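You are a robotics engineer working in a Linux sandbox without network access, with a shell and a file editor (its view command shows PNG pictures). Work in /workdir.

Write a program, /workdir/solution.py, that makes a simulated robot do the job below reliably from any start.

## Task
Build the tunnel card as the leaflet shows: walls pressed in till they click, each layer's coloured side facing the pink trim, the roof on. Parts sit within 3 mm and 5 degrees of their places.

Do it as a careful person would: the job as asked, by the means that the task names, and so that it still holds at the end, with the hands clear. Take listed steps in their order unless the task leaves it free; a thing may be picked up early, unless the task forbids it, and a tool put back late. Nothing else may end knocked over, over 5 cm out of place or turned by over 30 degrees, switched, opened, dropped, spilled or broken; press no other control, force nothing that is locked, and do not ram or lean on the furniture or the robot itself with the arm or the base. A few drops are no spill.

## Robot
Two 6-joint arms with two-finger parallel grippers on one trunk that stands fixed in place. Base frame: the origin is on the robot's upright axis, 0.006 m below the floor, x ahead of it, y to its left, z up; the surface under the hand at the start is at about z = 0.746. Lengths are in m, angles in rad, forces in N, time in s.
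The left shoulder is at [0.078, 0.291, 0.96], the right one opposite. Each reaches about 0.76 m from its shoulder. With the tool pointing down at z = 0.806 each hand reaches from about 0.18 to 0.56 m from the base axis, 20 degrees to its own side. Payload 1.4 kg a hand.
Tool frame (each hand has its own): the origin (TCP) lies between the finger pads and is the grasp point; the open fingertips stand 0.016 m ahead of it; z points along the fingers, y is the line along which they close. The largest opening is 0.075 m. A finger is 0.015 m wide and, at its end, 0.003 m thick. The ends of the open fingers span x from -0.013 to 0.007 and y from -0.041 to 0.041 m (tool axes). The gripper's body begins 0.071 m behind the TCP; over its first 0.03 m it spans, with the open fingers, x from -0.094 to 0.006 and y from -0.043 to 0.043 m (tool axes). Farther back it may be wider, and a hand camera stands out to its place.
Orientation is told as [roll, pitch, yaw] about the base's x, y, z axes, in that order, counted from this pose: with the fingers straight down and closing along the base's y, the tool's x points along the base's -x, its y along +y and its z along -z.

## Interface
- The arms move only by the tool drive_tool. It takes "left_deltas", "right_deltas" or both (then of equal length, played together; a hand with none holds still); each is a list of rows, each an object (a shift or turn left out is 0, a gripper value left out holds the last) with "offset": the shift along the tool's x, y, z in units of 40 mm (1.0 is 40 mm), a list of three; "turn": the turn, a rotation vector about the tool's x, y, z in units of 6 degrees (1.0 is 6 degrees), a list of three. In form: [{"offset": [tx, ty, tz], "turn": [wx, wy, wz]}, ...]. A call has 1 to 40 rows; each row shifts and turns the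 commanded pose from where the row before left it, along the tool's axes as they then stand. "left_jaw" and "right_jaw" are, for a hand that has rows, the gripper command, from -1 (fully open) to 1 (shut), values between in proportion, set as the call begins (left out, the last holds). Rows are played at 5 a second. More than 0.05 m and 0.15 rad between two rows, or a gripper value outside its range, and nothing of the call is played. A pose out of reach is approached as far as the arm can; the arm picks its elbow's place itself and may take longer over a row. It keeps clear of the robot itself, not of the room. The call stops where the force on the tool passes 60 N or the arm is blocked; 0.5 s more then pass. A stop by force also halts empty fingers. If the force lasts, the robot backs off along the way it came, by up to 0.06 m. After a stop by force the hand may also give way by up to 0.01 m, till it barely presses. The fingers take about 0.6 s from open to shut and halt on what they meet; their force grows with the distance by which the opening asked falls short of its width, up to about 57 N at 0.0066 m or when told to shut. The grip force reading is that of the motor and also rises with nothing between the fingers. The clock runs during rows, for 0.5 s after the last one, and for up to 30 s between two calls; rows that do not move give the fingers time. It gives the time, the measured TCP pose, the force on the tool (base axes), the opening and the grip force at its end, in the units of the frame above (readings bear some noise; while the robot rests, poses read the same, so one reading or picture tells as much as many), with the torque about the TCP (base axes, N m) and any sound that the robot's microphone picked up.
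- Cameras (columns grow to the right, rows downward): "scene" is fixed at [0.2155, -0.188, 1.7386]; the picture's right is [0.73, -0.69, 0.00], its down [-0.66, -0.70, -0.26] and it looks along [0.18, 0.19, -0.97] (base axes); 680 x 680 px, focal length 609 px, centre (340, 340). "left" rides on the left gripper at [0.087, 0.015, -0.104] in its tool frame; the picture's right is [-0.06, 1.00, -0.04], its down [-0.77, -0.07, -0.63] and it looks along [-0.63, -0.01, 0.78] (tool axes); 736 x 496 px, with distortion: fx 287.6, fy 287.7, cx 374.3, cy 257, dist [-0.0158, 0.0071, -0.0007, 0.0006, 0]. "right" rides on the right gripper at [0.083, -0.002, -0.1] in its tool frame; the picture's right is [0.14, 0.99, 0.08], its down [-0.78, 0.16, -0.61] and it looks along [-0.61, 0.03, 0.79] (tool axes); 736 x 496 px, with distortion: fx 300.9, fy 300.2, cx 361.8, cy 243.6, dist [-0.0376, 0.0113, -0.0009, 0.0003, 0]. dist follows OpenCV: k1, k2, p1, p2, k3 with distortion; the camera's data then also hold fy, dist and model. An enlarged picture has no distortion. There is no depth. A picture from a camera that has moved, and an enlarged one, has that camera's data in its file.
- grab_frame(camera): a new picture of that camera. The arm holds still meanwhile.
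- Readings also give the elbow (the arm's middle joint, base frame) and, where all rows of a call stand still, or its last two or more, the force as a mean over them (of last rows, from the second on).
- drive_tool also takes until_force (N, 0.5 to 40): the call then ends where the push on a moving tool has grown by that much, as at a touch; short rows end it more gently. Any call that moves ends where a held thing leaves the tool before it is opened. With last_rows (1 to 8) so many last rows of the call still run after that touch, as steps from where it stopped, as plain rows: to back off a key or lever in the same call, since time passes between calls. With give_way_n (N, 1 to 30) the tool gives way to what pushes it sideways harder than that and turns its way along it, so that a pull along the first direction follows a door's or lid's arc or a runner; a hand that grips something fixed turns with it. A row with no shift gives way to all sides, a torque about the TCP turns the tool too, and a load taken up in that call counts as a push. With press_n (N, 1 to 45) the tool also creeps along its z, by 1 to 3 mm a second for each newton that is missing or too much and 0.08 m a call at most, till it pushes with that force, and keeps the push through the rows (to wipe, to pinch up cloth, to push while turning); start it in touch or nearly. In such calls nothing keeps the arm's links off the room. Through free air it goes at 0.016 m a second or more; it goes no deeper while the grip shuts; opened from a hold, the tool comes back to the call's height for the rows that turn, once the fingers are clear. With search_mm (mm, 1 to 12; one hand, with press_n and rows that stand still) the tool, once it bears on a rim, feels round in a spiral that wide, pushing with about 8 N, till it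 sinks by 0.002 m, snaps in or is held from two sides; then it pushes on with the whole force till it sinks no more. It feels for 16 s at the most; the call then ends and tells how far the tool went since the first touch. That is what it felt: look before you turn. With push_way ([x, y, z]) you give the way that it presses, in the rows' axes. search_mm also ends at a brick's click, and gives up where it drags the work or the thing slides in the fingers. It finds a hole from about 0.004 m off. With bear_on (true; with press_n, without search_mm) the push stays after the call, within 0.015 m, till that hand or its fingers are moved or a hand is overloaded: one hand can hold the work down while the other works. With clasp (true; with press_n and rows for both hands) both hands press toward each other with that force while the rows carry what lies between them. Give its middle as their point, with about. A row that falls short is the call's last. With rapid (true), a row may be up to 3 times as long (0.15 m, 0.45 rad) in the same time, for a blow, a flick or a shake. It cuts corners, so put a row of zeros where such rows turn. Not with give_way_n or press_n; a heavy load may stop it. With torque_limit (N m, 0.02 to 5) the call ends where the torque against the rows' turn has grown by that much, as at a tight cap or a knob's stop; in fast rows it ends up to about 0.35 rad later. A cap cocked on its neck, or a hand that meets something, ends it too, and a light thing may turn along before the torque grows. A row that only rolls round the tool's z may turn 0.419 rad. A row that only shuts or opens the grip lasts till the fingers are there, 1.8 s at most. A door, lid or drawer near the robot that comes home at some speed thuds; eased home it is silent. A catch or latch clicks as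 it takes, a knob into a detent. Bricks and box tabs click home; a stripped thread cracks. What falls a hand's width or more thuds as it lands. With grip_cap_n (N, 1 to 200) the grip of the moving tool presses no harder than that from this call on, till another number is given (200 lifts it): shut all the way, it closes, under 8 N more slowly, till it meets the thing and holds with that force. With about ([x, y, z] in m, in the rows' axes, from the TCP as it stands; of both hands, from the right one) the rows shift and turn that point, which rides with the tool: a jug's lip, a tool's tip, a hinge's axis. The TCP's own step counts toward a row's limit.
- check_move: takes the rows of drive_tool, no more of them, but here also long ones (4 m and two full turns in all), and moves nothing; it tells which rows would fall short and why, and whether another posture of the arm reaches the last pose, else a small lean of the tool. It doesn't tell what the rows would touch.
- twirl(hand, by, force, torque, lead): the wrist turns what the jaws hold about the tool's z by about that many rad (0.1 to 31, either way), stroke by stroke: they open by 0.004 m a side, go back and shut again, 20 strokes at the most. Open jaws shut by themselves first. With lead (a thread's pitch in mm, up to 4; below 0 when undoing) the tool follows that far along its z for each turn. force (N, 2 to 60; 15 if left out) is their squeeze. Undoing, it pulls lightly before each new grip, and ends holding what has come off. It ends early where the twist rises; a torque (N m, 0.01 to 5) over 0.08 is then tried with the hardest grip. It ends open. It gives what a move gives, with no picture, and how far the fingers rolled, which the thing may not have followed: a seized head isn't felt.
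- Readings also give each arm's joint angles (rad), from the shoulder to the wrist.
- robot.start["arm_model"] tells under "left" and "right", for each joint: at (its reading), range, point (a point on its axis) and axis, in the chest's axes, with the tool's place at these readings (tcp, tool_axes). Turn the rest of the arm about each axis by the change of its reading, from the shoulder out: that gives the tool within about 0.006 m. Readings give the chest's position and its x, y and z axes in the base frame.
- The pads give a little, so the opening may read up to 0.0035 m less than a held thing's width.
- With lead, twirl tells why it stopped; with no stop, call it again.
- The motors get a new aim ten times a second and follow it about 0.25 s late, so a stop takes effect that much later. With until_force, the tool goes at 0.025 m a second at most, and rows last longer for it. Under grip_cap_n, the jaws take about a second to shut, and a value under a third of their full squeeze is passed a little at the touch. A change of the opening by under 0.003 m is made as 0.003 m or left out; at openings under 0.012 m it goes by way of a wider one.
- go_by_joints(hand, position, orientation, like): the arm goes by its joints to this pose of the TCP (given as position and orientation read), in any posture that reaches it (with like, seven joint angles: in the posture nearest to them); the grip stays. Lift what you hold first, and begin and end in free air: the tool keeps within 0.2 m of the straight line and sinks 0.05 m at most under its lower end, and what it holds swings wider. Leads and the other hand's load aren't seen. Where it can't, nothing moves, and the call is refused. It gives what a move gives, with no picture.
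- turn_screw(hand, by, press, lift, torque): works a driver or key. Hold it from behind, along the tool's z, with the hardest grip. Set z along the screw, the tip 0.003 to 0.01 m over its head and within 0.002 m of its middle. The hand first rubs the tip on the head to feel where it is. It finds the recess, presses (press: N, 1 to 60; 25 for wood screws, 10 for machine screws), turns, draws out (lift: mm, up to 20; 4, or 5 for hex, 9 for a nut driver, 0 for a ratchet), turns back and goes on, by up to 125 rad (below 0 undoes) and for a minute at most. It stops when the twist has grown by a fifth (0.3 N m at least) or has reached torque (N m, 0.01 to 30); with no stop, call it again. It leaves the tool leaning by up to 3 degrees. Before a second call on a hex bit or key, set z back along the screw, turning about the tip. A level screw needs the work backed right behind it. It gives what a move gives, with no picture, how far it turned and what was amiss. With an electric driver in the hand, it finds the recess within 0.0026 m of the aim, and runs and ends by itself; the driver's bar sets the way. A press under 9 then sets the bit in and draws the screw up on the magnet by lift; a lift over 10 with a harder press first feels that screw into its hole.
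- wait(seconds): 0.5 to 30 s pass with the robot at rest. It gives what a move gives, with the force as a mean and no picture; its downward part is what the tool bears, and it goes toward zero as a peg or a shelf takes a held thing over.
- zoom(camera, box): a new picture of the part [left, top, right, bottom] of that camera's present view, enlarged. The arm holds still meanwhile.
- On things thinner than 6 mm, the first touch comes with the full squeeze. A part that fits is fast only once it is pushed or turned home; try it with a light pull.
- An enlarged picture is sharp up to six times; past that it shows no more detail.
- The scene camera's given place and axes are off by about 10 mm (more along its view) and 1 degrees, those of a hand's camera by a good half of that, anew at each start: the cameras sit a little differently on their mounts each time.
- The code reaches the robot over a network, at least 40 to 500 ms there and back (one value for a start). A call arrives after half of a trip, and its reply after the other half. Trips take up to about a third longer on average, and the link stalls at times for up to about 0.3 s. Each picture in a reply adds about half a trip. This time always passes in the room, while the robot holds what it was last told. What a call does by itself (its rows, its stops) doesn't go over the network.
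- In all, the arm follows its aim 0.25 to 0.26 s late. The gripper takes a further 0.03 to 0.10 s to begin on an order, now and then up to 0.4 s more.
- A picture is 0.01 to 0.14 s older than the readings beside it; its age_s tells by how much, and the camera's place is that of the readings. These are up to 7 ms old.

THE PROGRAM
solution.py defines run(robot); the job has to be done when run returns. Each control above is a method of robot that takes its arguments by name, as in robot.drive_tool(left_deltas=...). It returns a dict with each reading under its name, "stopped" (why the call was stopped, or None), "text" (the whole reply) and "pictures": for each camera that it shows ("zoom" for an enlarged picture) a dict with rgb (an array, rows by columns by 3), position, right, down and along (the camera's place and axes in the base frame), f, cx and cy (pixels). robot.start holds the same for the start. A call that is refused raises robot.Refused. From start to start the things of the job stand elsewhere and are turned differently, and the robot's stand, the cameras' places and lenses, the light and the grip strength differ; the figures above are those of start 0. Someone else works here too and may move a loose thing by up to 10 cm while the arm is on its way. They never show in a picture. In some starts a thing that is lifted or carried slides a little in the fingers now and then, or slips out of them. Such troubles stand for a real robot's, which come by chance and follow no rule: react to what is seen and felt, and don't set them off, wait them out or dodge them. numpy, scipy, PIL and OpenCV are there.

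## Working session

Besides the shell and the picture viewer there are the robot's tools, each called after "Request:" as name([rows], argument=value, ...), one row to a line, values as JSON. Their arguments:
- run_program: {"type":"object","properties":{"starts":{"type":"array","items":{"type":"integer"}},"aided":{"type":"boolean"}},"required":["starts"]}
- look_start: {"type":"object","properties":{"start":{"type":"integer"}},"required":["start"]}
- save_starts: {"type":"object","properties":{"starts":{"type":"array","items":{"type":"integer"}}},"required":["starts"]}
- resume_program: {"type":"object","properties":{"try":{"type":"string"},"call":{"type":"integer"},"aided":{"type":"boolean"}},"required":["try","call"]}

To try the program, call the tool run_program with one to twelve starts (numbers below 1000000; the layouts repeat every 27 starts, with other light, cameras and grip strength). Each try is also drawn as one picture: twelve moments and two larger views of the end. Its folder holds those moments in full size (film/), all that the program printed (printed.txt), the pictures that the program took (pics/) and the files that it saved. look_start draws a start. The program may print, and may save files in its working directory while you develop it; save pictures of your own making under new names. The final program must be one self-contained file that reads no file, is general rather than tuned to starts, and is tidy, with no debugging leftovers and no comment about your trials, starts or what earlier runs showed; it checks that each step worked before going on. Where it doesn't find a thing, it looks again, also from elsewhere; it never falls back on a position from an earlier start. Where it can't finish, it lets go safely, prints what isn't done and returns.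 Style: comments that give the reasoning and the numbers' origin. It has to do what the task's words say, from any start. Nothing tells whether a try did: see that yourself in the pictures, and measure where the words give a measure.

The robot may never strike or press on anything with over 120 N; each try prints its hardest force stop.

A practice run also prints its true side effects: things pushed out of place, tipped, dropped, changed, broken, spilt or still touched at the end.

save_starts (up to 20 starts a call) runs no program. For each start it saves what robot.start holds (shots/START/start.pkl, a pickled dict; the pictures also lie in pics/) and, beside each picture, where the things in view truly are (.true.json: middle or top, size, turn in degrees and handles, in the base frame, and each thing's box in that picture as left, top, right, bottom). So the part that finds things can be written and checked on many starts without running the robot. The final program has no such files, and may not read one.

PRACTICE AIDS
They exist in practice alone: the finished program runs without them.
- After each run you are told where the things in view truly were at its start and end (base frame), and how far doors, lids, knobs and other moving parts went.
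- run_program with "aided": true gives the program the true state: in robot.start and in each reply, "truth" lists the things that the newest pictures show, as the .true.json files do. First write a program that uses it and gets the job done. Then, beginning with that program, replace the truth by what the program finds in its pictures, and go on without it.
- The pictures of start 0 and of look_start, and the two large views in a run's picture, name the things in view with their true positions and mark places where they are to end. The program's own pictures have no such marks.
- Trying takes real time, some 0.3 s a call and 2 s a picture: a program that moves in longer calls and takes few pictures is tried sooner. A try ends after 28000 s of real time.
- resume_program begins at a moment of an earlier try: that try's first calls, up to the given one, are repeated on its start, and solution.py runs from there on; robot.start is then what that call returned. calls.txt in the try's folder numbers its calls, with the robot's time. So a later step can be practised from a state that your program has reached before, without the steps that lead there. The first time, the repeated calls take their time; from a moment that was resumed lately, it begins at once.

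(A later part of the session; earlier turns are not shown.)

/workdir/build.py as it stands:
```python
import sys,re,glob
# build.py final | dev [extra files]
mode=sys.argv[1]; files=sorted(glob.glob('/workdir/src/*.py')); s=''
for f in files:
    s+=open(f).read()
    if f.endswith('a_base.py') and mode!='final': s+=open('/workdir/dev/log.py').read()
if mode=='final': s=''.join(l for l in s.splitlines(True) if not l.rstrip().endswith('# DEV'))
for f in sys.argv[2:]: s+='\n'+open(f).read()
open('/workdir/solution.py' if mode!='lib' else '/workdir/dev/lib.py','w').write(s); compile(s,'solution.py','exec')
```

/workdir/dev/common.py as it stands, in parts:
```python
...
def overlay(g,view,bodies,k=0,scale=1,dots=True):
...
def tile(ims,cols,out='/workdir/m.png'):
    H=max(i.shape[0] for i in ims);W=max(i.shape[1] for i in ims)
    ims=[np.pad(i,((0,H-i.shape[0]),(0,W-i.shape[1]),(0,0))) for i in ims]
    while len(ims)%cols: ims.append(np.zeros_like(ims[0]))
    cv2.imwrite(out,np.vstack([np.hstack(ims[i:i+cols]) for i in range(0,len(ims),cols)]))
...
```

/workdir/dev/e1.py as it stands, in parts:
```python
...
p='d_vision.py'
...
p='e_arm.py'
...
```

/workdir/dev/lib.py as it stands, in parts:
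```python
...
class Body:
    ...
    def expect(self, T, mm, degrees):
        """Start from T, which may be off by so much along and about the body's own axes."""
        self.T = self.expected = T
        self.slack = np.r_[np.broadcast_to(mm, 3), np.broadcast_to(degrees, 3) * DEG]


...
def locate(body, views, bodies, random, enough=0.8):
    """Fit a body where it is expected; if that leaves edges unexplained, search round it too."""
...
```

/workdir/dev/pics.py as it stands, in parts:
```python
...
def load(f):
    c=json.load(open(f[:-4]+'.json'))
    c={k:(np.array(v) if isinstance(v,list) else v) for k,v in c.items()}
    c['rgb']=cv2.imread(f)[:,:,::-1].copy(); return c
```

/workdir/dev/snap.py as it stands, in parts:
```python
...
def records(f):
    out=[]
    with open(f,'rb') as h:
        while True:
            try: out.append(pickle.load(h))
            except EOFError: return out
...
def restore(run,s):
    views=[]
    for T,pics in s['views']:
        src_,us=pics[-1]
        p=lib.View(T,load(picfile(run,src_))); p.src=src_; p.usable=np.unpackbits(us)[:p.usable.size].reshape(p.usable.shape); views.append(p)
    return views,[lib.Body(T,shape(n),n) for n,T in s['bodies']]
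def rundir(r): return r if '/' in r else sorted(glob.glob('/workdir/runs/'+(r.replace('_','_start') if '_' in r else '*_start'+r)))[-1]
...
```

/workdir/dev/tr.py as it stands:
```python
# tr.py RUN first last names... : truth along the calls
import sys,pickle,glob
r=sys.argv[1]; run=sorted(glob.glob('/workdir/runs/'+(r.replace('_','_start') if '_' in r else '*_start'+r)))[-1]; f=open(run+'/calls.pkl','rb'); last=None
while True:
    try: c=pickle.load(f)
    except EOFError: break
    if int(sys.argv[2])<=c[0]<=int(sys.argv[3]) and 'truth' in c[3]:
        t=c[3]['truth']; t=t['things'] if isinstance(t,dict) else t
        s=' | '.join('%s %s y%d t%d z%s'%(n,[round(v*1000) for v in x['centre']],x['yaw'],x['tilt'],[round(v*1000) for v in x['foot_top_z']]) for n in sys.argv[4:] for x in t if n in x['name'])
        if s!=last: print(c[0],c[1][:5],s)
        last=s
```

```bash
cd /workdir; cat > lg.sh <<'E'
#!/bin/bash
# lg.sh RUN [from to] [extra filter]
f=$(ls -d /workdir/runs/${1/_/_start})/log.txt
awk -v a=${2:-0} -v b=${3:-99999} '$1>=a && $1<=b' $f | grep -v -E "${4:-travel|hunt|glance|locate|peck|down|press|colour|mount}" | sed -E 's/ +/ /g; s/\[ /[/g; s/ \]/]/g' | cut -c1-200
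E
chmod +x lg.sh; ./lg.sh 014_0
```

```text
6 8s wide False
17 27s wide False
26 44s plan left wall 4.239 left (-2 0 86|t15 to-0) skew [0. 0. 0.]
32 59s closed 10.9 [0.05 0.48 0.11 0.21 0.13 -0.08]
37 70s watch left wall 0.76 [-0.04 3.87 23.92 0.56 -1.31 0.13] slid [1.25 0.05 -5.14 0. -1.24 0.01] base [-0.09 -0. -0.02]
40 73s watch left wall 0.839 [1.07 1.96 9.04 -0.04 -0.35 -0.18] slid [0. 0.08 -0.05 0.06 0.02 -0.22] base [-0.2 0. 0.04]
48 81s watch left wall 0.855 [0.19 0.25 -4.78 0.19 0.46 -0.34] slid [0.01 0.02 -0.11 0.11 0.04 0.06] base [-0.46 1.04 0.57]
48 81s IN left wall 0
50 85s TEXT ['heard: snap'] None
55 90s PLACED left wall 0.857 [-0.08 0. 0.17 0.05 -0.05 -0.14] base [-0.12 1.18 0.53]
55 90s plan right wall 3.083 right (-2 0 86|t5 to-0) skew [0. 0. 0.]
61 104s closed 10.9 [0.37 -0.85 0.24 -0.05 0.08 0.06]
66 116s watch right wall 0.837 [-1.21 0.88 28.97 -0.09 -0.07 -0.41] slid [0.18 0.19 -0.34 0.02 0.07 -0.09] base [-0.13 1.18 0.57]
69 119s watch right wall 0.834 [-0.55 0.92 10.1 -0.07 -0.14 -0.37] slid [-0.1 0.13 0.29 0.05 -0.06 -0.01] base [-0.27 1.22 0.52]
77 127s watch right wall 0.868 [-0.09 -0.44 -5.47 0.16 0.31 0.03] slid [-0.15 0.1 -0.11 0.06 0.12 0.01] base [-0.3 1.02 0.51]
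77 127s IN right wall 0
79 130s TEXT ['heard: snap'] None
84 136s PLACED right wall 0.865 [-0.04 -0.03 0.08 -0.02 -0.05 -0.13] base [-0.11 0.69 0.55]
84 136s plan orange layer 4.489 right (0 0 81|t38 to90) skew [0. 0. 0.]
91 152s closed 2.4 [0.53 -0.88 0.04 0.15 0.13 0.07]
96 162s watch orange layer 0.928 [1.23 0.48 30.74 0.27 -0.03 0.02] slid [-0.39 1.44 -0.01 -0.16 0.11 -0.21] base [-0.11 0.69 0.62]
99 165s watch orange layer 0.908 [-0.71 -0.79 9.06 0. 0.25 -0.09] slid [-0.03 0.23 0.18 0.17 0.05 -0.02] base [-0.1 0.69 0.58]
108 174s watch orange layer 0.95 [-0.52 -0.05 -7.19 -0.02 0.01 -0.02] slid [0.36 0.04 0.02 0.02 -0.33 -0.02] base [-0.11 0.67 0.56]
108 174s IN orange layer 0
121 192s PLACED orange layer 0.673 [0.1 -0.12 -0.07 0.01 0.2 -0.11] base [0.01 0.67 0.6]
121 192s plan purple layer 10.083 right (0 -15 81|t70 to90) skew [0. 0. 0.]
128 207s closed 2.4 [-1.05 -0.63 0.54 0.03 -0.03 0.5]
133 216s watch purple layer 0.921 [1.22 1.24 24.92 -0.45 0.52 -0.4] slid [-0.44 1.77 0.27 -0.18 0.07 -0.12] base [-0.02 0.6 0.57]
136 219s watch purple layer 0.971 [-0.03 1.36 7.83 0.01 0.14 -0.31] slid [-0.05 0.41 -0.24 0.22 0.06 -0.03] base [-0.09 0.83 0.62]
146 229s watch purple layer 0.961 [-0.17 -0.25 -6.89 0.15 -0.1 0.03] slid [0.18 0.02 0.14 0.04 -0.16 -0.01] base [-0.14 0.84 0.66]
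146 229s IN purple layer 0
157 244s PLACED purple layer 0.906 [-0.14 -0.36 0.16 -0.06 -0.23 -0.08] base [0. 0.18 0.47]
157 244s plan teal layer 7.507 right (0 0 81|t38 to90) skew [0. 0. 0.]
166 262s closed 2.4 [-1.91 -1.2 -0.98 0.3 -0.26 0.03]
171 271s watch teal layer 0.907 [4. 1.13 27.06 -0.31 -0.19 -0.8] slid [-0.26 1.32 0.88 0.08 -0.05 -0.17] base [0.02 0.27 0.5]
174 274s watch teal layer 0.956 [-1.35 -1.34 5.01 -0.72 0.73 -0.59] slid [-0.2 0.05 0.15 0.1 0.27 -0.08] base [0.02 0.29 0.45]
184 284s watch teal layer 0.938 [-0.46 0.02 -6.67 -0.13 -0.89 0.11] slid [1.11 0.16 -0.02 0.02 -0.89 -0.09] base [0.01 0.3 0.48]
184 284s IN teal layer 0
186 288s TROUBLE the teal layer jams
192 297s watch teal layer 0.912 [-9.95 -5.31 26.04 0.24 -0.2 -2.22] slid [0.18 -0.25 -0.31 -0.16 -0.23 0.07] base [10. 5.18 2.88]
195 301s watch teal layer 0.892 [1.18 -0.56 7.54 -0.19 -0.3 -0.23] slid [-0.05 0.06 0.04 0.09 -0.02 0.07] base [10.03 5.16 2.87]
206 312s watch teal layer 0.953 [0.16 0.18 -6.7 0.07 -0.29 0.1] slid [0.59 0.18 0.08 0.09 -0.42 -0.15] base [10.03 5.2 2.86]
206 312s IN teal layer 0
208 316s TROUBLE the teal layer jams
214 325s watch teal layer 0.855 [-8.63 -3.58 29.31 0.31 -0.2 -1.71] slid [-0.11 0.09 -0.32 -0.06 0.06 0.07] base [19.95 6.03 4.58]
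217 328s watch teal layer 0.909 [-1.46 -1.78 7.21 -0.13 -0. -0.48] slid [0.17 -0.02 0.13 0.12 -0.09 -0.05] base [19.94 5.89 4.55]
227 338s watch teal layer 0.321 [-1.7 -2.72 -5.63 2.99 0.33 -0.18] slid [-0.45 -3.27 1.71 2.64 -0.01 -0.38] base [20.06 6.01 4.56]
240 352s watch teal layer 0.912 [-0.01 0.24 -7.14 -0.05 0.13 -0.18] slid [0.19 0.31 0.03 0.11 -0.09 -0.18] base [20.04 5.97 4.55]
240 352s IN teal layer 1
245 361s TROUBLE the teal layer jams
247 366s Traceback (most recent call last):
```

```bash
cd /workdir && ./lg.sh 014_0 108 246 "travel|hunt|glance|locate|peck|watch|plan|closed|PLACED"; cd dev; python3 snap.py 014_0 | tr -d "'" | cut -c300-
```

```text
108 174s IN orange layer 0
109 176s down 83.8 [-0.13 0.2 82.99 0.18 0.12 0.05] [7.1, 3.0, 1.2]
110 178s down 72.8 [-0.71 0.07 72.46 0.12 0.12 0.05] [6.5, 3.1, 0.8]
111 179s down 61.8 [1.49 0.65 65.02 0.17 -0.15 -0.05] [-1.8, -1.4, 1.3]
112 180s down 50.8 [0.4 0.25 52.62 0.1 -0.28 -0.09] [3.2, 1.3, 1.4]
113 182s down 39.8 [-0.07 0.22 42.48 0.04 -0.37 -0.05] [-0.1, -1.4, 1.4]
114 184s down 28.8 [-0.06 -0.46 31.69 -0.12 0.08 -0.09] [-3.0, -2.3, 1.1]
115 185s down 17.8 [0.93 -0.55 19.83 -0.17 0.26 -0.12] [-1.0, -0.4, 0.8]
116 187s down 6.8 [0.49 -0.62 9.88 -0.11 0.17 -0.13] [1.3, -0.3, 1.7]
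117 188s down 0 [0.39 0.65 2.02 0.1 -0.28 0.02] [2.5, 0.4, 1.3]
146 229s IN purple layer 0
147 231s down 60.0 [-0.76 0.66 59.22 0. -0.13 0.43] [-8.3, -1.7, -0.9]
148 233s down 49.0 [0.74 -0.01 49.99 0.11 -0.43 0.25] [-0.3, 0.0, 2.4]
149 234s down 38.0 [0.47 -1.37 37.49 0. -0.07 0.07] [-3.8, 0.6, 0.8]
150 236s down 27.0 [-0.23 0.8 27.55 0.11 -0.09 0.3] [0.5, -1.0, 2.9]
151 237s down 16.0 [-0.75 1.08 17.41 0.11 -0.08 0.36] [-4.8, -0.7, 0.4]
152 239s down 5.0 [-0.67 0.64 6.67 -0.12 0.13 0.1] [-0.5, -1.7, 2.5]
153 240s down 0 [-0.99 -0.08 1.37 -0.06 0.28 0.01] [-0.3, -0.1, 3.2]
184 284s IN teal layer 0
185 287s down 56.3 [0.34 0.88 59.29 0.25 -0.18 0.04] [1.2, 1.3, 2.0]
186 288s down 45.3 [12.23 6.5 54.69 1.66 -2.3 0.04] [1.9, -1.1, 7.1]
186 288s TROUBLE the teal layer jams
206 312s IN teal layer 0
207 314s down 56.2 [2.41 1.65 57.7 0.49 -0.27 0.31] [6.5, 2.2, 4.0]
208 316s down 45.2 [13.06 4.31 50.9 1.55 -2.27 0.04] [5.2, -0.6, 5.4]
208 316s TROUBLE the teal layer jams
240 352s IN teal layer 1
241 355s down 55.8 [-0.43 -1.5 54.83 -0.25 0.45 0.07] [1.2, 0.3, -0.9]
242 356s down 44.8 [0.5 -1.77 44.44 -0.15 0.22 -0.05] [6.4, 3.3, 0.0]
243 358s down 33.8 [-0.5 -0.01 33.33 -0.05 -0.05 0.13] [-1.7, -1.2, -1.9]
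244 359s down 22.8 [3.19 0.27 27.08 0.23 -0.62 0.06] [2.5, 0.3, 3.6]
245 361s down 11.8 [7.35 3.34 18.67 1.01 -1.63 0.11] [1.4, -1.5, 4.6]
245 361s TROUBLE the teal layer jams
right wall, 66), (13, watch right wall, 69), (14, watch right wall, 77), (15, placed right wall, 84), (16, there orange layer, 87), (17, watch orange layer, 96), (18, watch orange layer, 99), (19, watch orange layer, 108), (20, placed orange layer, 121), (21, there purple layer, 124), (22, watch purple layer, 133), (23, watch purple layer, 136), (24, watch purple layer, 146), (25, placed purple layer, 157), (26, there teal layer, 160), (27, watch teal layer, 171), (28, watch teal layer, 174), (29, watch teal layer, 184), (30, watch teal layer, 192), (31, watch teal layer, 195), (32, watch teal layer, 206), (33, watch teal layer, 214), (34, watch teal layer, 217), (35, watch teal layer, 227), (36, watch teal layer, 240)]
```

```bash
cd /workdir/dev; python3 snap.py 014_0 29 30 -raw
```

```text
(no output)
```

View /workdir/m.png

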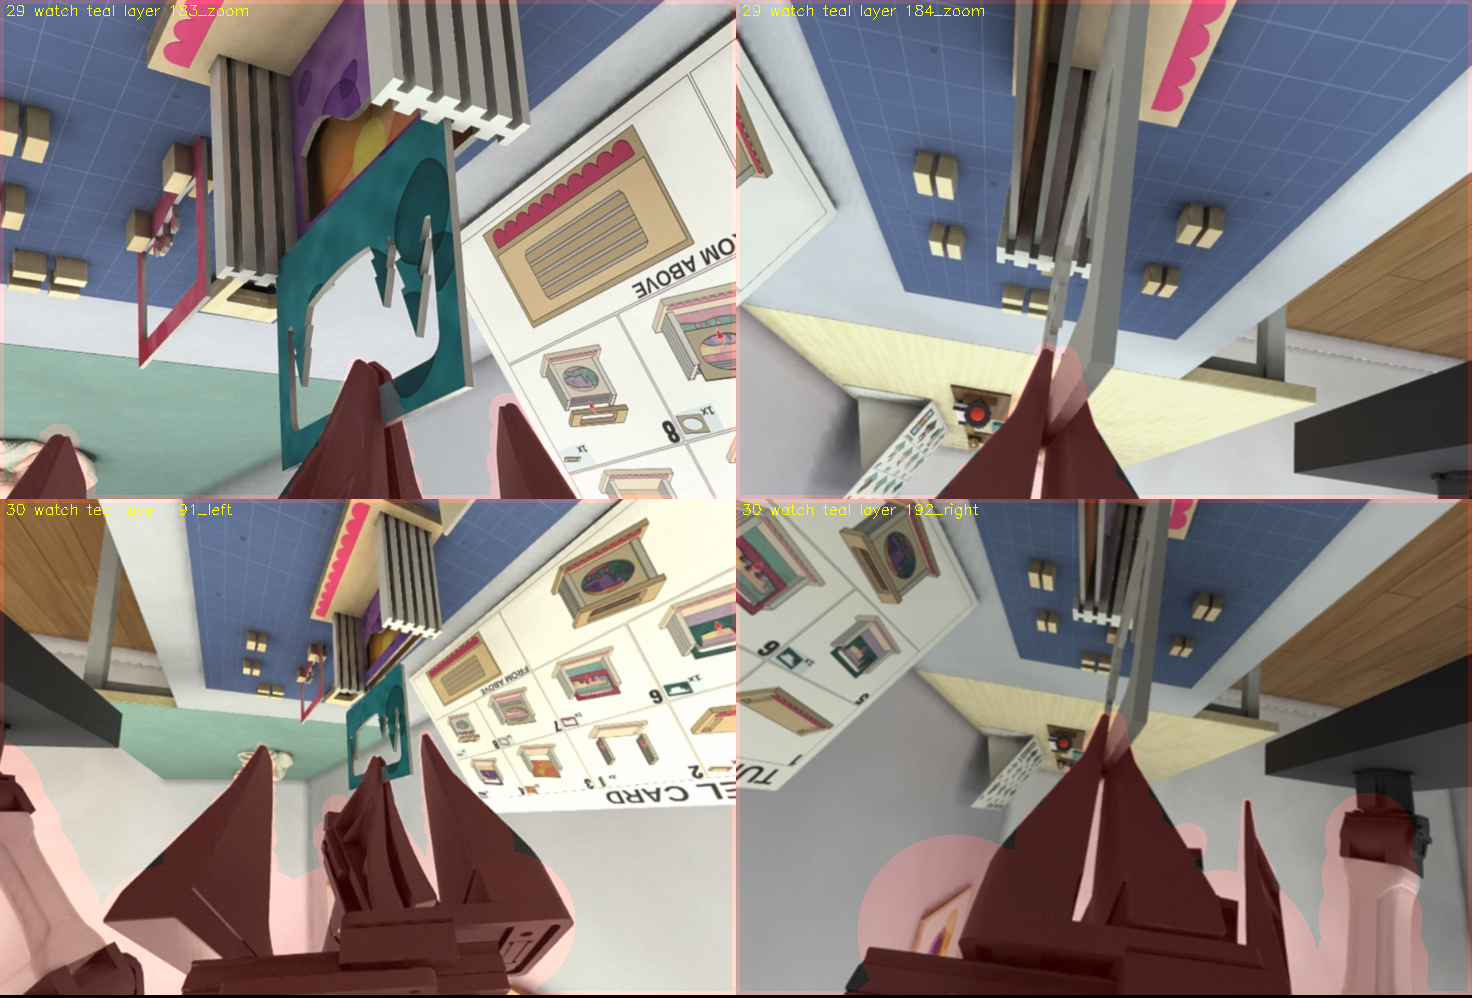

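```bash
cd /workdir && ./lg.sh 014_2 80 246 "travel|hunt|glance|locate|peck|closed"
```

```text
82 157s watch right wall 0.815 [-0.28 -0.11 -4.18 0.16 0.07 0.02] slid [-0.25 0.19 0.01 0.11 0.12 0.01] base [-0.61 0.23 0.14]
82 157s IN right wall 0
83 160s press 4 [0.39 0.31 0.42 0.06 -0.22 0.01] [-6.5, -2.3, -1.3]
84 162s press 8 [0.11 0.05 -0.48 0.17 -0.22 0.01] [7.2, 3.5, 7.3]
85 163s press 12 [-0.46 0.19 -1.49 0.28 -0.1 0.07] [3.2, 1.1, 11.0]
86 165s press 16 [-1.49 0.94 -2.2 0.33 0.02 0.07] [3.7, 3.0, 14.7]
87 166s press 20 [-1.75 1.19 -2.69 0.45 -0.09 0.02] [-2.2, -2.3, 17.7]
88 168s TEXT ['heard: snap'] None
88 168s press 24 [-2.28 0.72 -4.41 0.56 0.02 0.07] [2.1, 0.0, 22.8]
93 174s PLACED right wall 0.906 [-0.04 0.01 -0.23 -0.02 -0.05 -0.41] base [-0.63 0.13 0.35]
93 174s plan orange layer 4.097 right (0 0 81|t30 to90) skew [0. 0. 0.]
104 203s watch orange layer 0.619 [0.75 1.89 30.06 0.31 -0.59 0.26] slid [0. 1.53 0.18 -0.14 -0.27 0.05] base [-0.64 0.11 0.36]
107 207s watch orange layer 0.914 [-2.32 0.39 7.57 0.04 0.13 -0.05] slid [0.15 -0.18 -0.03 0.19 -0.04 -0.05] base [-0.71 0.04 0.3]
119 223s watch orange layer 0.907 [0.15 -0.47 -7.37 -0.16 0.26 0.07] slid [-0.25 -0.19 0.03 -0.02 0.37 -0.11] base [-0.65 0.14 0.34]
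119 223s IN orange layer 0
120 226s down 83.6 [0.42 0.22 86.11 -0.09 0.01 -0.28] [-6.4, -2.7, -1.7]
121 228s down 72.6 [-0.89 -1.16 73.02 -0.03 0.16 -0.08] [5.9, 2.5, 1.2]
122 230s down 61.6 [-0.09 0.26 65.62 0.14 -0.09 -0.05] [0.7, 0.4, 2.1]
123 232s down 50.6 [-0.84 -1.22 54.56 0.03 0.01 -0.11] [-2.0, -0.4, 0.9]
124 233s down 39.6 [0.1 0.53 44.68 0.14 -0.18 0.01] [-1.0, -0.4, 1.0]
125 235s down 28.6 [-0.12 -0.21 32.5 0.02 0.11 -0.05] [-8.2, -4.1, -0.9]
126 237s down 17.6 [0.17 0.18 21.5 -0.09 0.06 -0.08] [2.0, 0.5, 1.9]
127 239s down 6.6 [0.47 0.48 11.36 0.02 0.01 0.01] [0.1, 0.1, 1.6]
128 240s down 0 [0.39 0.43 3.77 0.02 0.02 -0.1] [-1.5, 0.2, 1.1]
132 245s PLACED orange layer 0.847 [0.19 -0.12 0.22 -0.12 0.3 -0.01] base [-0.49 0.43 0.36]
132 245s plan purple layer 8.183 left (0 0 81|t38 to-90) skew [0. 0. 0.]
143 271s watch purple layer 0.807 [-1.28 1.14 29.87 0.11 -0.25 -0.28] slid [0.16 -1.15 0.21 0.16 -0.2 -0.06] base [-0.51 0.69 0.37]
146 275s watch purple layer 0.938 [-1.2 0.16 6.05 0.03 0.18 -0.04] slid [-0.06 -0.27 -0.1 -0.16 -0. -0.01] base [-0.54 0.55 0.41]
157 290s watch purple layer 0.947 [0.22 0.22 -5.42 -0.03 0.16 0.11] slid [0.01 -0. 0.03 -0.02 0.04 0.03] base [-0.52 0.5 0.41]
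157 290s IN purple layer 0
158 293s down 53.6 [1.16 0.28 55.13 -0.01 0.03 0.08] [1.0, -0.8, 1.5]
159 295s down 42.6 [-1.19 0.13 41.22 0.04 0.21 0.] [8.0, -4.5, 0.6]
160 297s down 31.6 [8.56 -0.89 36.19 -0.38 -1.56 0.09] [3.1, -1.9, 5.0]
160 297s TROUBLE the purple layer jams
166 306s TROUBLE the base is not to be seen
172 320s TROUBLE the base is not to be seen
174 331s Traceback (most recent call last):
```

```bash
cd /workdir && ls runs/014_start0; ./lg.sh 014_16 50 100 "hunt|glance|locate|peck|closed"; cd dev; python3 tr.py 014_16 55 90 wall base; cd ..;  ./lg.sh 014_7 225 260 "hunt|peck|closed"
```

```text
calls.pkl
calls.txt
film
film.png
log.txt
pics
printed.txt
snaps.pkl
solution.py
51 81s watch left wall 0.934 [0.11 0.12 -4.21 -0.23 0.08 0.04] slid [-0.2 -0.08 -0.34 -0.08 0.07 0.09] base [0.06 0.06 -0.01]
51 81s IN left wall 0
52 83s press 4 [0.83 -0.44 0.66 -0.13 -0.22 -0.12] [4.4, -5.4, 5.1]
53 84s TEXT ['heard: snap'] None
53 84s press 8 [0.68 -0.21 -0.64 0.03 -0.38 -0.19] [2.4, -4.0, 7.4]
58 89s PLACED left wall 0.869 [-0.14 0.02 0.05 0.05 -0.05 0.46] base [0.61 -0.42 -0.19]
58 89s plan right wall 4.274 right (-2 0 86|t15 to-0) skew [0. 0. 0.]
58 89s travel left 24 2 [-283.66 399.63 235.95]
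59 95s travel right 24 2 [-49.87 -315.03 144.92]
65 106s travel right 24 2 [8.11 -63.47 125.18]
66 112s TEXT ['heard: thud', 'stopped in row 25 (right hand): the held thing left the tool; the commanded pose is now the measured one'] stopped in row 25 (right hand): the held thing left the tool; t
66 112s TROUBLE the right arm was stopped in row 25 (right hand): the held thing left the tool; the commanded pose is now the measured one
68 116s travel left 24 0 [-283.73 399.58 236.02]
69 117s travel right 24 2 [-253.39 -204.57 235.58]
71 121s travel right 24 0 [-91.97 -41.96 229.95]
73 124s travel right 24 0 [-112.04 -10.24 198.11]
75 126s travel right 24 0 [-91.01 -144.63 198.07]
77 129s plan right wall 5.656 right (-2 0 86|t30 to-0) skew [0. 0. 0.]
77 129s travel left 24 0 [-283.83 399.56 236.11]
78 136s travel right 24 2 [-6.45 62.61 146.09]
84 146s TROUBLE no free way for the right arm
85 148s travel left 24 0 [-283.78 399.33 236.07]
86 148s TROUBLE no free way for the right arm
87 150s travel left 24 0 [-283.78 399.33 236.07]
88 151s Traceback (most recent call last):
55 drive wall [543, -62, 813] y85 t0 z[761, 865] | wall [463, -430, 809] y85 t0 z[757, 861] | base [530, -123, 763] y-95 t0 z[757, 769]
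64 drive wall [543, -62, 813] y85 t0 z[761, 865] | wall [463, -431, 809] y85 t0 z[757, 861] | base [530, -123, 763] y-95 t0 z[757, 769]
65 drive wall [543, -62, 813] y85 t0 z[761, 865] | wall [463, -430, 830] y85 t0 z[778, 883] | base [530, -123, 763] y-95 t0 z[757, 769]
66 drive wall [543, -62, 813] y85 t0 z[761, 865] | wall [505, -181, 821] y84 t0 z[769, 873] | base [530, -123, 763] y-95 t0 z[757, 769]
83 drive wall [543, -61, 813] y85 t0 z[761, 865] | wall [504, -180, 822] y84 t0 z[770, 874] | base [530, -123, 764] y-95 t0 z[757, 770]
84 drive wall [541, -61, 834] y85 t1 z[781, 886] | wall [503, -180, 842] y84 t1 z[790, 894] | base [528, -122, 784] y-95 t1 z[777, 790]
85 drive wall [540, -61, 832] y85 t1 z[780, 885] | wall [502, -180, 841] y84 t1 z[789, 893] | base [527, -123, 783] y-95 t1 z[776, 789]
87 drive wall [540, -61, 833] y86 t1 z[781, 886] | wall [502, -180, 841] y84 t1 z[789, 894] | base [526, -122, 783] y-95 t1 z[777, 790]
225 336s down 17.0 [0.21 0.34 17.18 0. -0.06 -0.01] [-0.9, 0.4, 2.0]
226 338s down 6.0 [-0.25 0.85 6.71 0.01 0.02 -0.09] [-0.3, -1.3, 2.6]
227 339s down 0 [0.22 -0.24 0.61 -0.04 0.21 0.21] [-5.0, 1.3, 0.1]
230 344s glance left 0.908 [0.04 -0.37 0.13 -0.07 -0.04 0.03] 0.953
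231 344s glance right 0.924 [0.81 -1.19 1.23 -0. 0.02 0.13] 0.953
231 344s locate tunnel [0.85] [1.91 0.21 -0.02 -0.03 0.01 -0.45] [0.22 -0.21 -0.02 -0.03 0.01 -0.22]
231 344s locate purple layer [0.87] [22.04 -0.03 12.25 0.08 0.14 -0.37] [0.16 0.02 0.27 0.11 0.14 0.23]
231 344s PLACED purple layer 0.895 [0.48 -0.21 0.25 0.06 0.12 0.19] base [1.73 0.38 -0.56]
231 344s plan teal layer 6.918 right (0 0 81|t22 to90) skew [0. 0. 0.]
231 344s travel left 24 0 [-201.62 462.69 256.6]
232 350s travel right 24 0 [-85.29 178.96 138.99]
234 352s glance right 0.879 [1.07 0.61 0.6 0.3 -0.08 -0.46] 0.953
234 352s locate teal layer [0.78 0.78 0.78] [-85.01 189.65 0.16 -0.01 -0.11 0.02] [-0.24 -0.51 -0.01 0.01 0.16 0.03]
238 361s travel right 24 2 [11.92 0.69 217.8]
239 366s travel left 24 0 [-69.68 127.52 210.86]
241 370s glance left 0.85 [-0.03 -0.91 0.02 0.03 -0.13 -0.06] 0.952
242 370s glance right 0.917 [-0.66 0.16 -1.13 0.08 -0.14 0.24] 0.952
242 370s locate tunnel [0.84] [1.89 0.05 -0.02 -0.03 -0.01 -0.31] [0.17 -0.33 -0.02 -0.03 -0.01 0.25]
242 370s locate teal layer [0.27 0.32 0.35] [12.7 -0.04 142.77 1.06 -0.59 -1.02] [-0.24 0.92 3.53 1.14 -0.58 -0.33]
242 370s watch teal layer 0.328 [0.77 0.51 33.75 1.31 -0.55 -0.65] slid [-0.34 1.51 3.62 1.37 -0.62 -0.3] base [1.97 0.28 -0.43]
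242 370s TROUBLE the teal layer is not to be seen in the fingers
243 372s travel left 24 0 [-201.57 462.69 256.32]
244 376s travel right 24 0 [11.99 0.73 217.8]
245 377s travel left 24 0 [-84.5 119.94 228.08]
247 381s glance left 0.875 [0.11 0.29 -0.2 0.04 0.01 0.] 0.952
248 381s glance right 0.903 [-0.05 -0.51 -0.56 0.01 -0.04 0.08] 0.952
248 381s locate tunnel [0.86] [2. 0.43 -0.05 0.02 -0.01 -0.44] [0.03 0.15 -0.05 0.02 -0.01 -0.]
248 381s locate teal layer [0.32 0.31 0.32] [10.24 -1.77 138.49 -1.74 -0.45 -0.75] [-0.36 -1.18 1.51 -1.48 -0.83 -0.27]
248 381s watch teal layer 0.36 [-1.96 -1.5 29.34 -1.5 -0.36 -0.23] slid [-0.6 -0.73 1.48 -1.27 -0.81 -0.18] base [2.08 0.62 -0.41]
248 381s TROUBLE the teal layer is not to be seen in the fingers
249 384s travel left 24 0 [-201.48 462.67 256.18]
250 387s travel right 24 0 [12.24 0.91 217.81]
251 388s travel left 24 0 [-91.44 101.8 218.04]
253 392s glance left 0.893 [-0.53 -0.06 0.54 -0.07 -0.13 0.02] 0.952
254 392s glance right 0.905 [-0.03 -0.13 0.04 0.03 0.1 -0.03] 0.952
254 392s locate tunnel [0.86] [2.03 0.49 -0. 0.02 0. -0.48] [-0.05 -0.13 -0. 0.02 0. -0.07]
254 392s locate teal layer [0.27 0.27 0.27] [10.66 -0.77 137.34 0.13 0.11 -0.49] [0.07 -1.01 0.69 0.31 -0.15 -0.09]
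254 392s watch teal layer 0.246 [-1.56 0.25 29.1 0.9 0.21 -0.03] slid [-0.07 0.21 1.5 1.06 -0.05 -0.08] base [1.99 0.58 -0.46]
254 392s TROUBLE the teal layer is not to be seen in the fingers
255 395s travel left 24 0 [-201.61 462.8 256.28]
256 398s Traceback (most recent call last):
```

View /workdir/runs/014_start16/film.png

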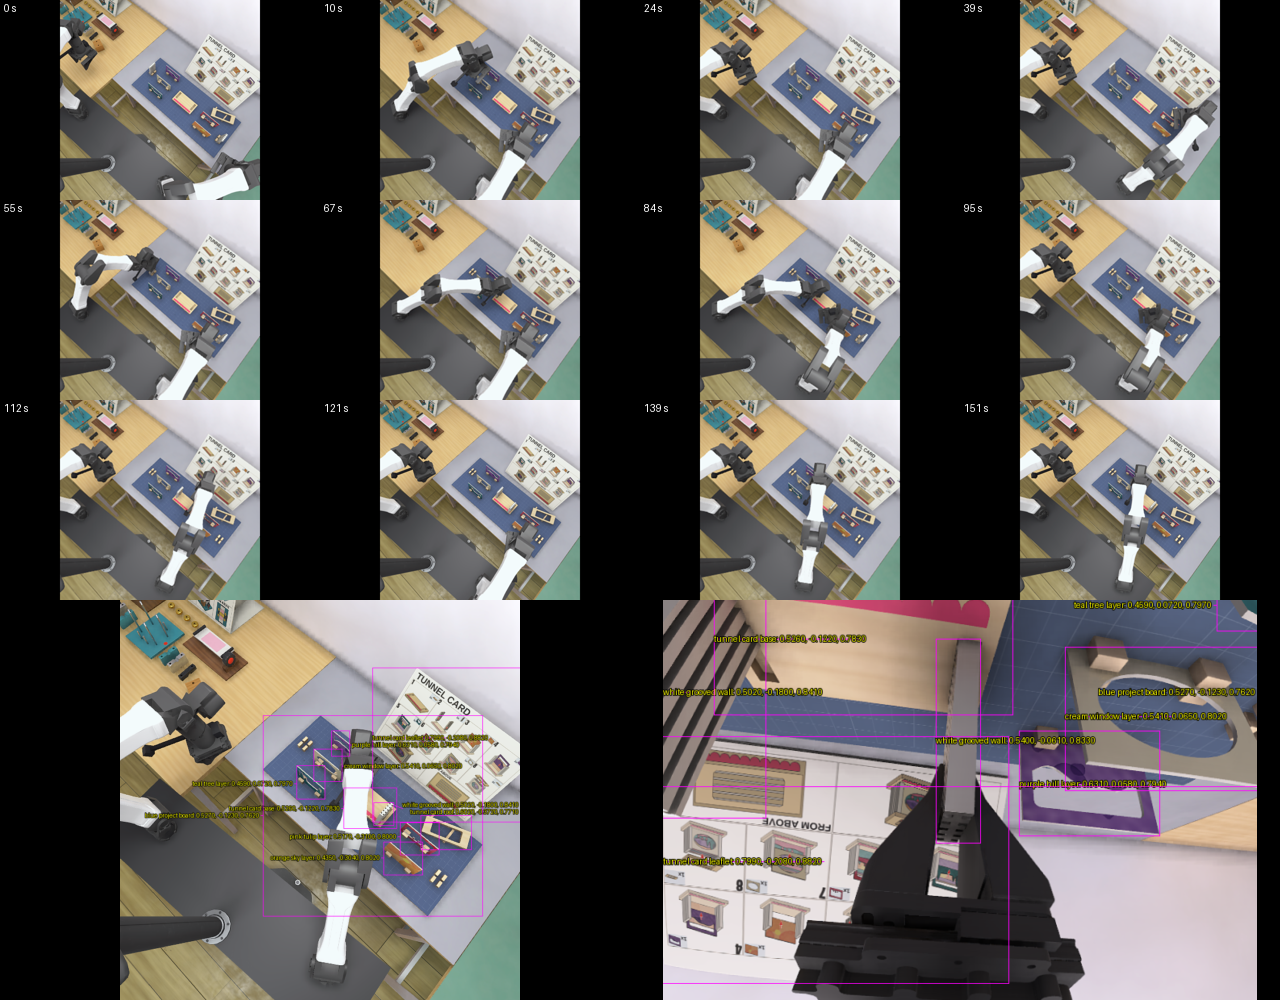

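```bash
cd /workdir/dev; python3 snap.py 014_7 -3 -s 0.9
```

```text
(no output)
```

View /workdir/m.png

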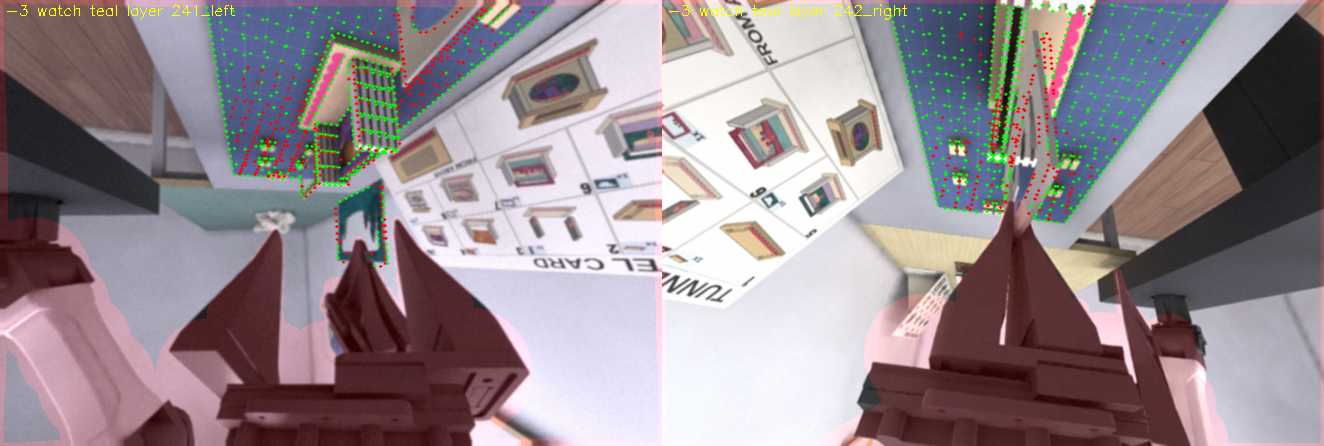

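```bash
cd /workdir; for s in 0 2 7 16; do echo $s; grep -E "watch" runs/014_start$s/log.txt | sed -E 's/ +/ /g; s/\[ /[/g' | awk '{split($0,a,"slid \\["); split(a[2],b,"]"); split(b[1],v," "); if (v[1]^2+v[2]^2+v[3]^2>5 || v[4]^2+v[5]^2>2) print $1,$2,$4,$5,$6,b[1]}'; grep -E " IN " runs/014_start$s/log.txt | awk '{printf "%s %s; ",$4,$NF}'; echo; done;  ./lg.sh 014_7 30 224 "hunt|peck|glance|locate|travel|down|press|PLACED|plan|closed| IN " | cut -c1-130
```

```text
0
37 70s left wall 0.76 1.25 0.05 -5.14 0. -1.24 0.01
227 338s teal layer 0.321 -0.45 -3.27 1.71 2.64 -0.01 -0.38
left 0; right 0; orange 0; purple 0; teal 0; teal 0; teal 1; 
2
left 0; right 0; orange 0; purple 0; 
7
66 105s left wall 0.874 2.05 -0.61 -3.79 -0.36 -1.55 -0.21
242 370s teal layer 0.328 -0.34 1.51 3.62 1.37 -0.62 -0.3 
248 381s teal layer 0.36 -0.6 -0.73 1.48 -1.27 -0.81 -0.18
left 2; right 0; orange 0; purple 2; 
16
left 0; 
37 72s watch left wall 0.708 [-4.24 2.97 26.8 1.17 0.65 -0.48] slid [-0.3 0.3 0.71 0.13 0.22 0.03] base [-0.14 -0.06 -0.]
40 76s watch left wall 0.842 [-2.56 2.33 6.53 0.76 0.52 -0.14] slid [0.24 0.37 -0.08 0.33 0.04 0.08] base [-0.08 0. -0.03]
66 105s watch left wall 0.874 [-0.92 2.41 0.77 -0.1 -0.98 0.02] slid [2.05 -0.61 -3.79 -0.36 -1.55 -0.21] base [0.14 0.34 -0.29]
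76 116s watch left wall 0.843 [-0.49 -0.11 -3.95 -0.27 0.12 -0.35] slid [-0.25 -0.06 -0. -0.08 0.1 -0.04] base [0.01 0.47 -0.22]
83 126s TEXT ['heard: snap'] None
99 160s watch right wall 0.768 [-0.96 1.26 29.79 -0.35 -0.01 0.41] slid [0.1 -0.23 0.7 -0.15 -0.02 0.03] base [1.47 -0.51 -0.83]
102 163s watch right wall 0.84 [-0.31 0.76 8.92 -0.37 0.23 0.12] slid [0.16 -0.1 -0.04 -0.16 -0.04 -0.03] base [1.3 -0.48 -0.85]
113 175s watch right wall 0.796 [-0.33 0. -4.79 0.24 0.01 0.12] slid [-0.2 0.1 0.11 0.09 0.05 0.] base [1.23 -0.59 -0.93]
117 182s TEXT ['heard: snap'] None
133 215s watch orange layer 0.877 [0.83 1.37 29.44 0.36 0.02 0.29] slid [-0.42 0.44 -0.13 0.17 0.39 0.09] base [1.38 -0.48 -0.86]
136 218s watch orange layer 0.85 [-1.47 0.15 6.67 -0.18 0.38 0.38] slid [-0.1 0.06 -0.24 -0.07 0.02 0.08] base [1.42 -0.57 -0.76]
151 234s watch orange layer 0.838 [-0.36 0.71 -7.4 0.14 -0.21 0.12] slid [0.51 0.14 0.04 0.1 -0.47 -0.01] base [1.38 -0.49 -0.84]
175 278s watch purple layer 0.82 [-0.09 -0.85 26.8 -0.71 0.03 0.6] slid [0.24 0.03 -0.19 -0.4 -0.34 0.15] base [1.33 -0.27 -0.93]
178 281s watch purple layer 0.81 [-0.36 0.55 7.21 0.27 -0.12 0.08] slid [-0.17 0.52 -0.75 0.62 0.16 0.03] base [1.41 -0.29 -0.65]
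209 316s watch purple layer 0.922 [0.15 -1.04 6.49 -0.05 0.13 -0.25] slid [-0.07 -0.61 0.68 -0.3 0.07 0.02] base [1.74 0.25 -0.32]
220 328s watch purple layer 0.919 [0.48 0.11 -6.07 -0.03 -0.37 0.19] slid [0.11 0.26 -0.11 0.08 -0.12 -0.02] base [1.7 0.42 -0.23]
```

```bash
cd /workdir/dev; cat > crop.py <<'E'
# crop.py RUN snap view x0 y0 x1 y1 scale [more groups] : raw and overlay side by side
from snap import *
run=rundir(sys.argv[1]); S=records(run+'/snaps.pkl'); a=list(map(float,sys.argv[2:])); ims=[]
for k in range(0,len(a),7):
    i,j,x0,y0,x1,y1=map(int,a[k:k+6]); s=a[k+6]; views,bodies=restore(run,S[i])
    for b in ([],bodies):
        im=overlay(g,views[j],b,0,s); ims.append(im[int(y0*s):int(y1*s),int(x0*s):int(x1*s)])
tile(ims,len(ims))
E
python3 crop.py 014_7 -3 0 350 180 460 330 3.3 -3 1 350 0 490 300 2
```

```text
(no output)
```

View /workdir/m.png

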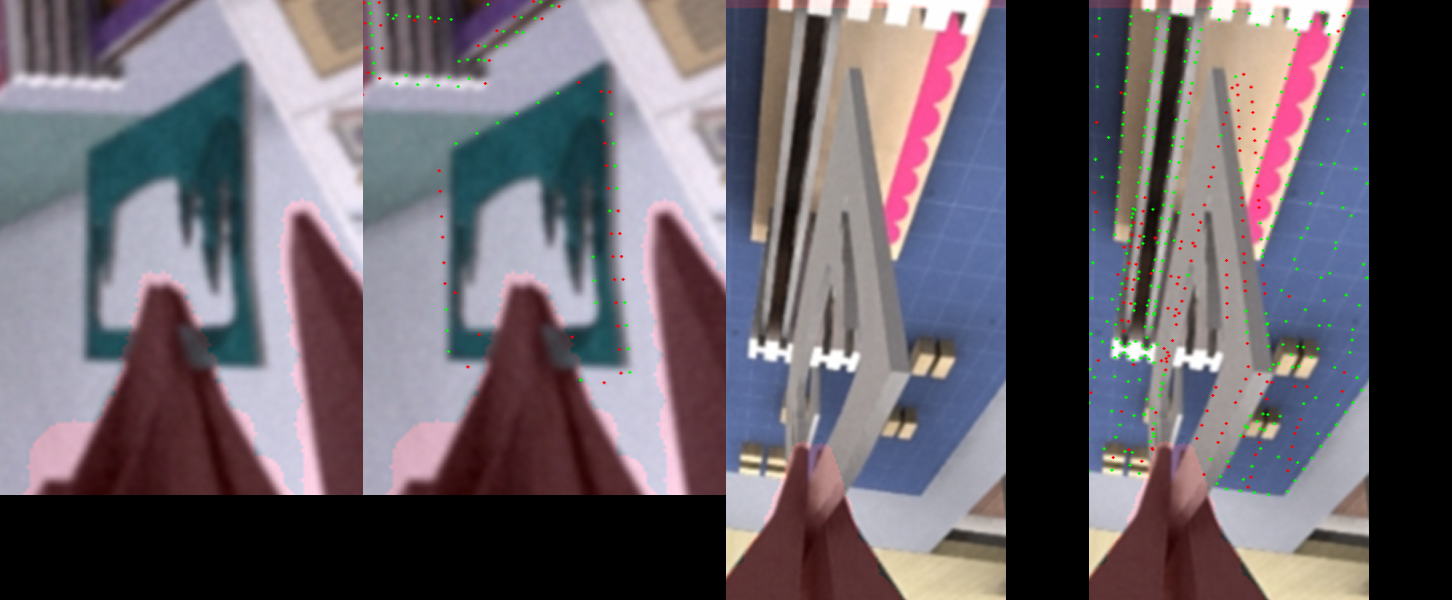

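```bash
cd /workdir/dev; cat > t1.py <<'E'
from snap import *
from lib import *
run=rundir('014_7'); S=records(run+'/snaps.pkl'); lib.LOG=print
for i in (-3,-2,-1):
    views,bodies=restore(run,S[i]); p=[b for b in bodies if 'teal' in b.name][0]
    p.expect(p.T,(3,4,6),3); print(locate(p,views,bodies,np.random.default_rng(0)))
tile([overlay(g,views[0],bodies,0,2)[200:800,600:1000],overlay(g,views[1],bodies,0,2)[0:600,600:1000]],2)
E
OMP_NUM_THREADS=1 python3 t1.py; python3 tr.py 014_7 232 250 teal; cd ..; ./lg.sh 014_7 232 240 xx; python3 - <<'E'
import sys; sys.path.insert(0,'/workdir/dev')
import pickle
f=open('/workdir/runs/014_start7/calls.pkl','rb')
while True:
    try:c=pickle.load(f)
    except EOFError: break
    if 234<c[0]<241 or 168<c[0]<174: print(c[0],c[1],c[3].get('right_opening'),c[3].get('right_grasp_force'),c[3].get('left_opening'))
E
```

```text
  locate teal layer [0.4  0.76 0.5 ] [ 18.47   0.23 139.78   0.07  -5.18  -0.65] [ 5.69 -0.27 -3.03 -1.19 -4.62  0.39]
0.7551505362395432
  locate teal layer [0.36 0.75 0.75] [ 17.    -1.01 137.93  -0.58  -5.72   0.27] [ 6.73  0.36 -0.46  0.97 -5.37  0.84]
0.7497657616842744
  locate teal layer [0.28 0.58 0.51] [ 22.43  -5.42 135.32   1.24  -0.73   4.53] [11.94 -5.88 -2.67  0.35 -0.89  5.02]
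0.5769519915541653
232 drive teal [383, 31, 786] y-93 t0 z[735, 837]
237 drive teal [384, 31, 786] y-93 t1 z[735, 837]
238 drive teal [384, 31, 807] y-93 t5 z[756, 858]
239 drive teal [469, -153, 919] y-93 t5 z[868, 970]
243 drive teal [469, -153, 920] y-93 t6 z[869, 971]
245 drive teal [467, -153, 916] y-93 t6 z[865, 967]
249 drive teal [467, -152, 916] y-93 t6 z[865, 967]
232 350s travel right 24 0 [-85.29 178.96 138.99]
234 352s glance right 0.879 [1.07 0.61 0.6 0.3 -0.08 -0.46] 0.953
234 352s locate teal layer [0.78 0.78 0.78] [-85.01 189.65 0.16 -0.01 -0.11 0.02] [-0.24 -0.51 -0.01 0.01 0.16 0.03]
237 359s closed 2.3 [-0.57 -0.12 0.45 -0.06 0.07 0.22]
238 361s travel right 24 2 [11.92 0.69 217.8]
239 366s travel left 24 0 [-69.68 127.52 210.86]
169 drive_tool 0.0234 0.0 0.075
170 drive_tool 0.0025 55.8 0.075
171 drive_tool 0.0025 56.1 0.075
172 drive_tool 0.0025 56.1 0.075
173 drive_tool 0.0025 56.0 0.075
235 drive_tool 0.0234 0.0 0.075
236 drive_tool 0.0234 0.1 0.075
237 drive_tool 0.0023 55.7 0.075
238 drive_tool 0.0023 55.6 0.075
239 drive_tool 0.0023 55.3 0.075
240 drive_tool 0.0023 56.2 0.075
```

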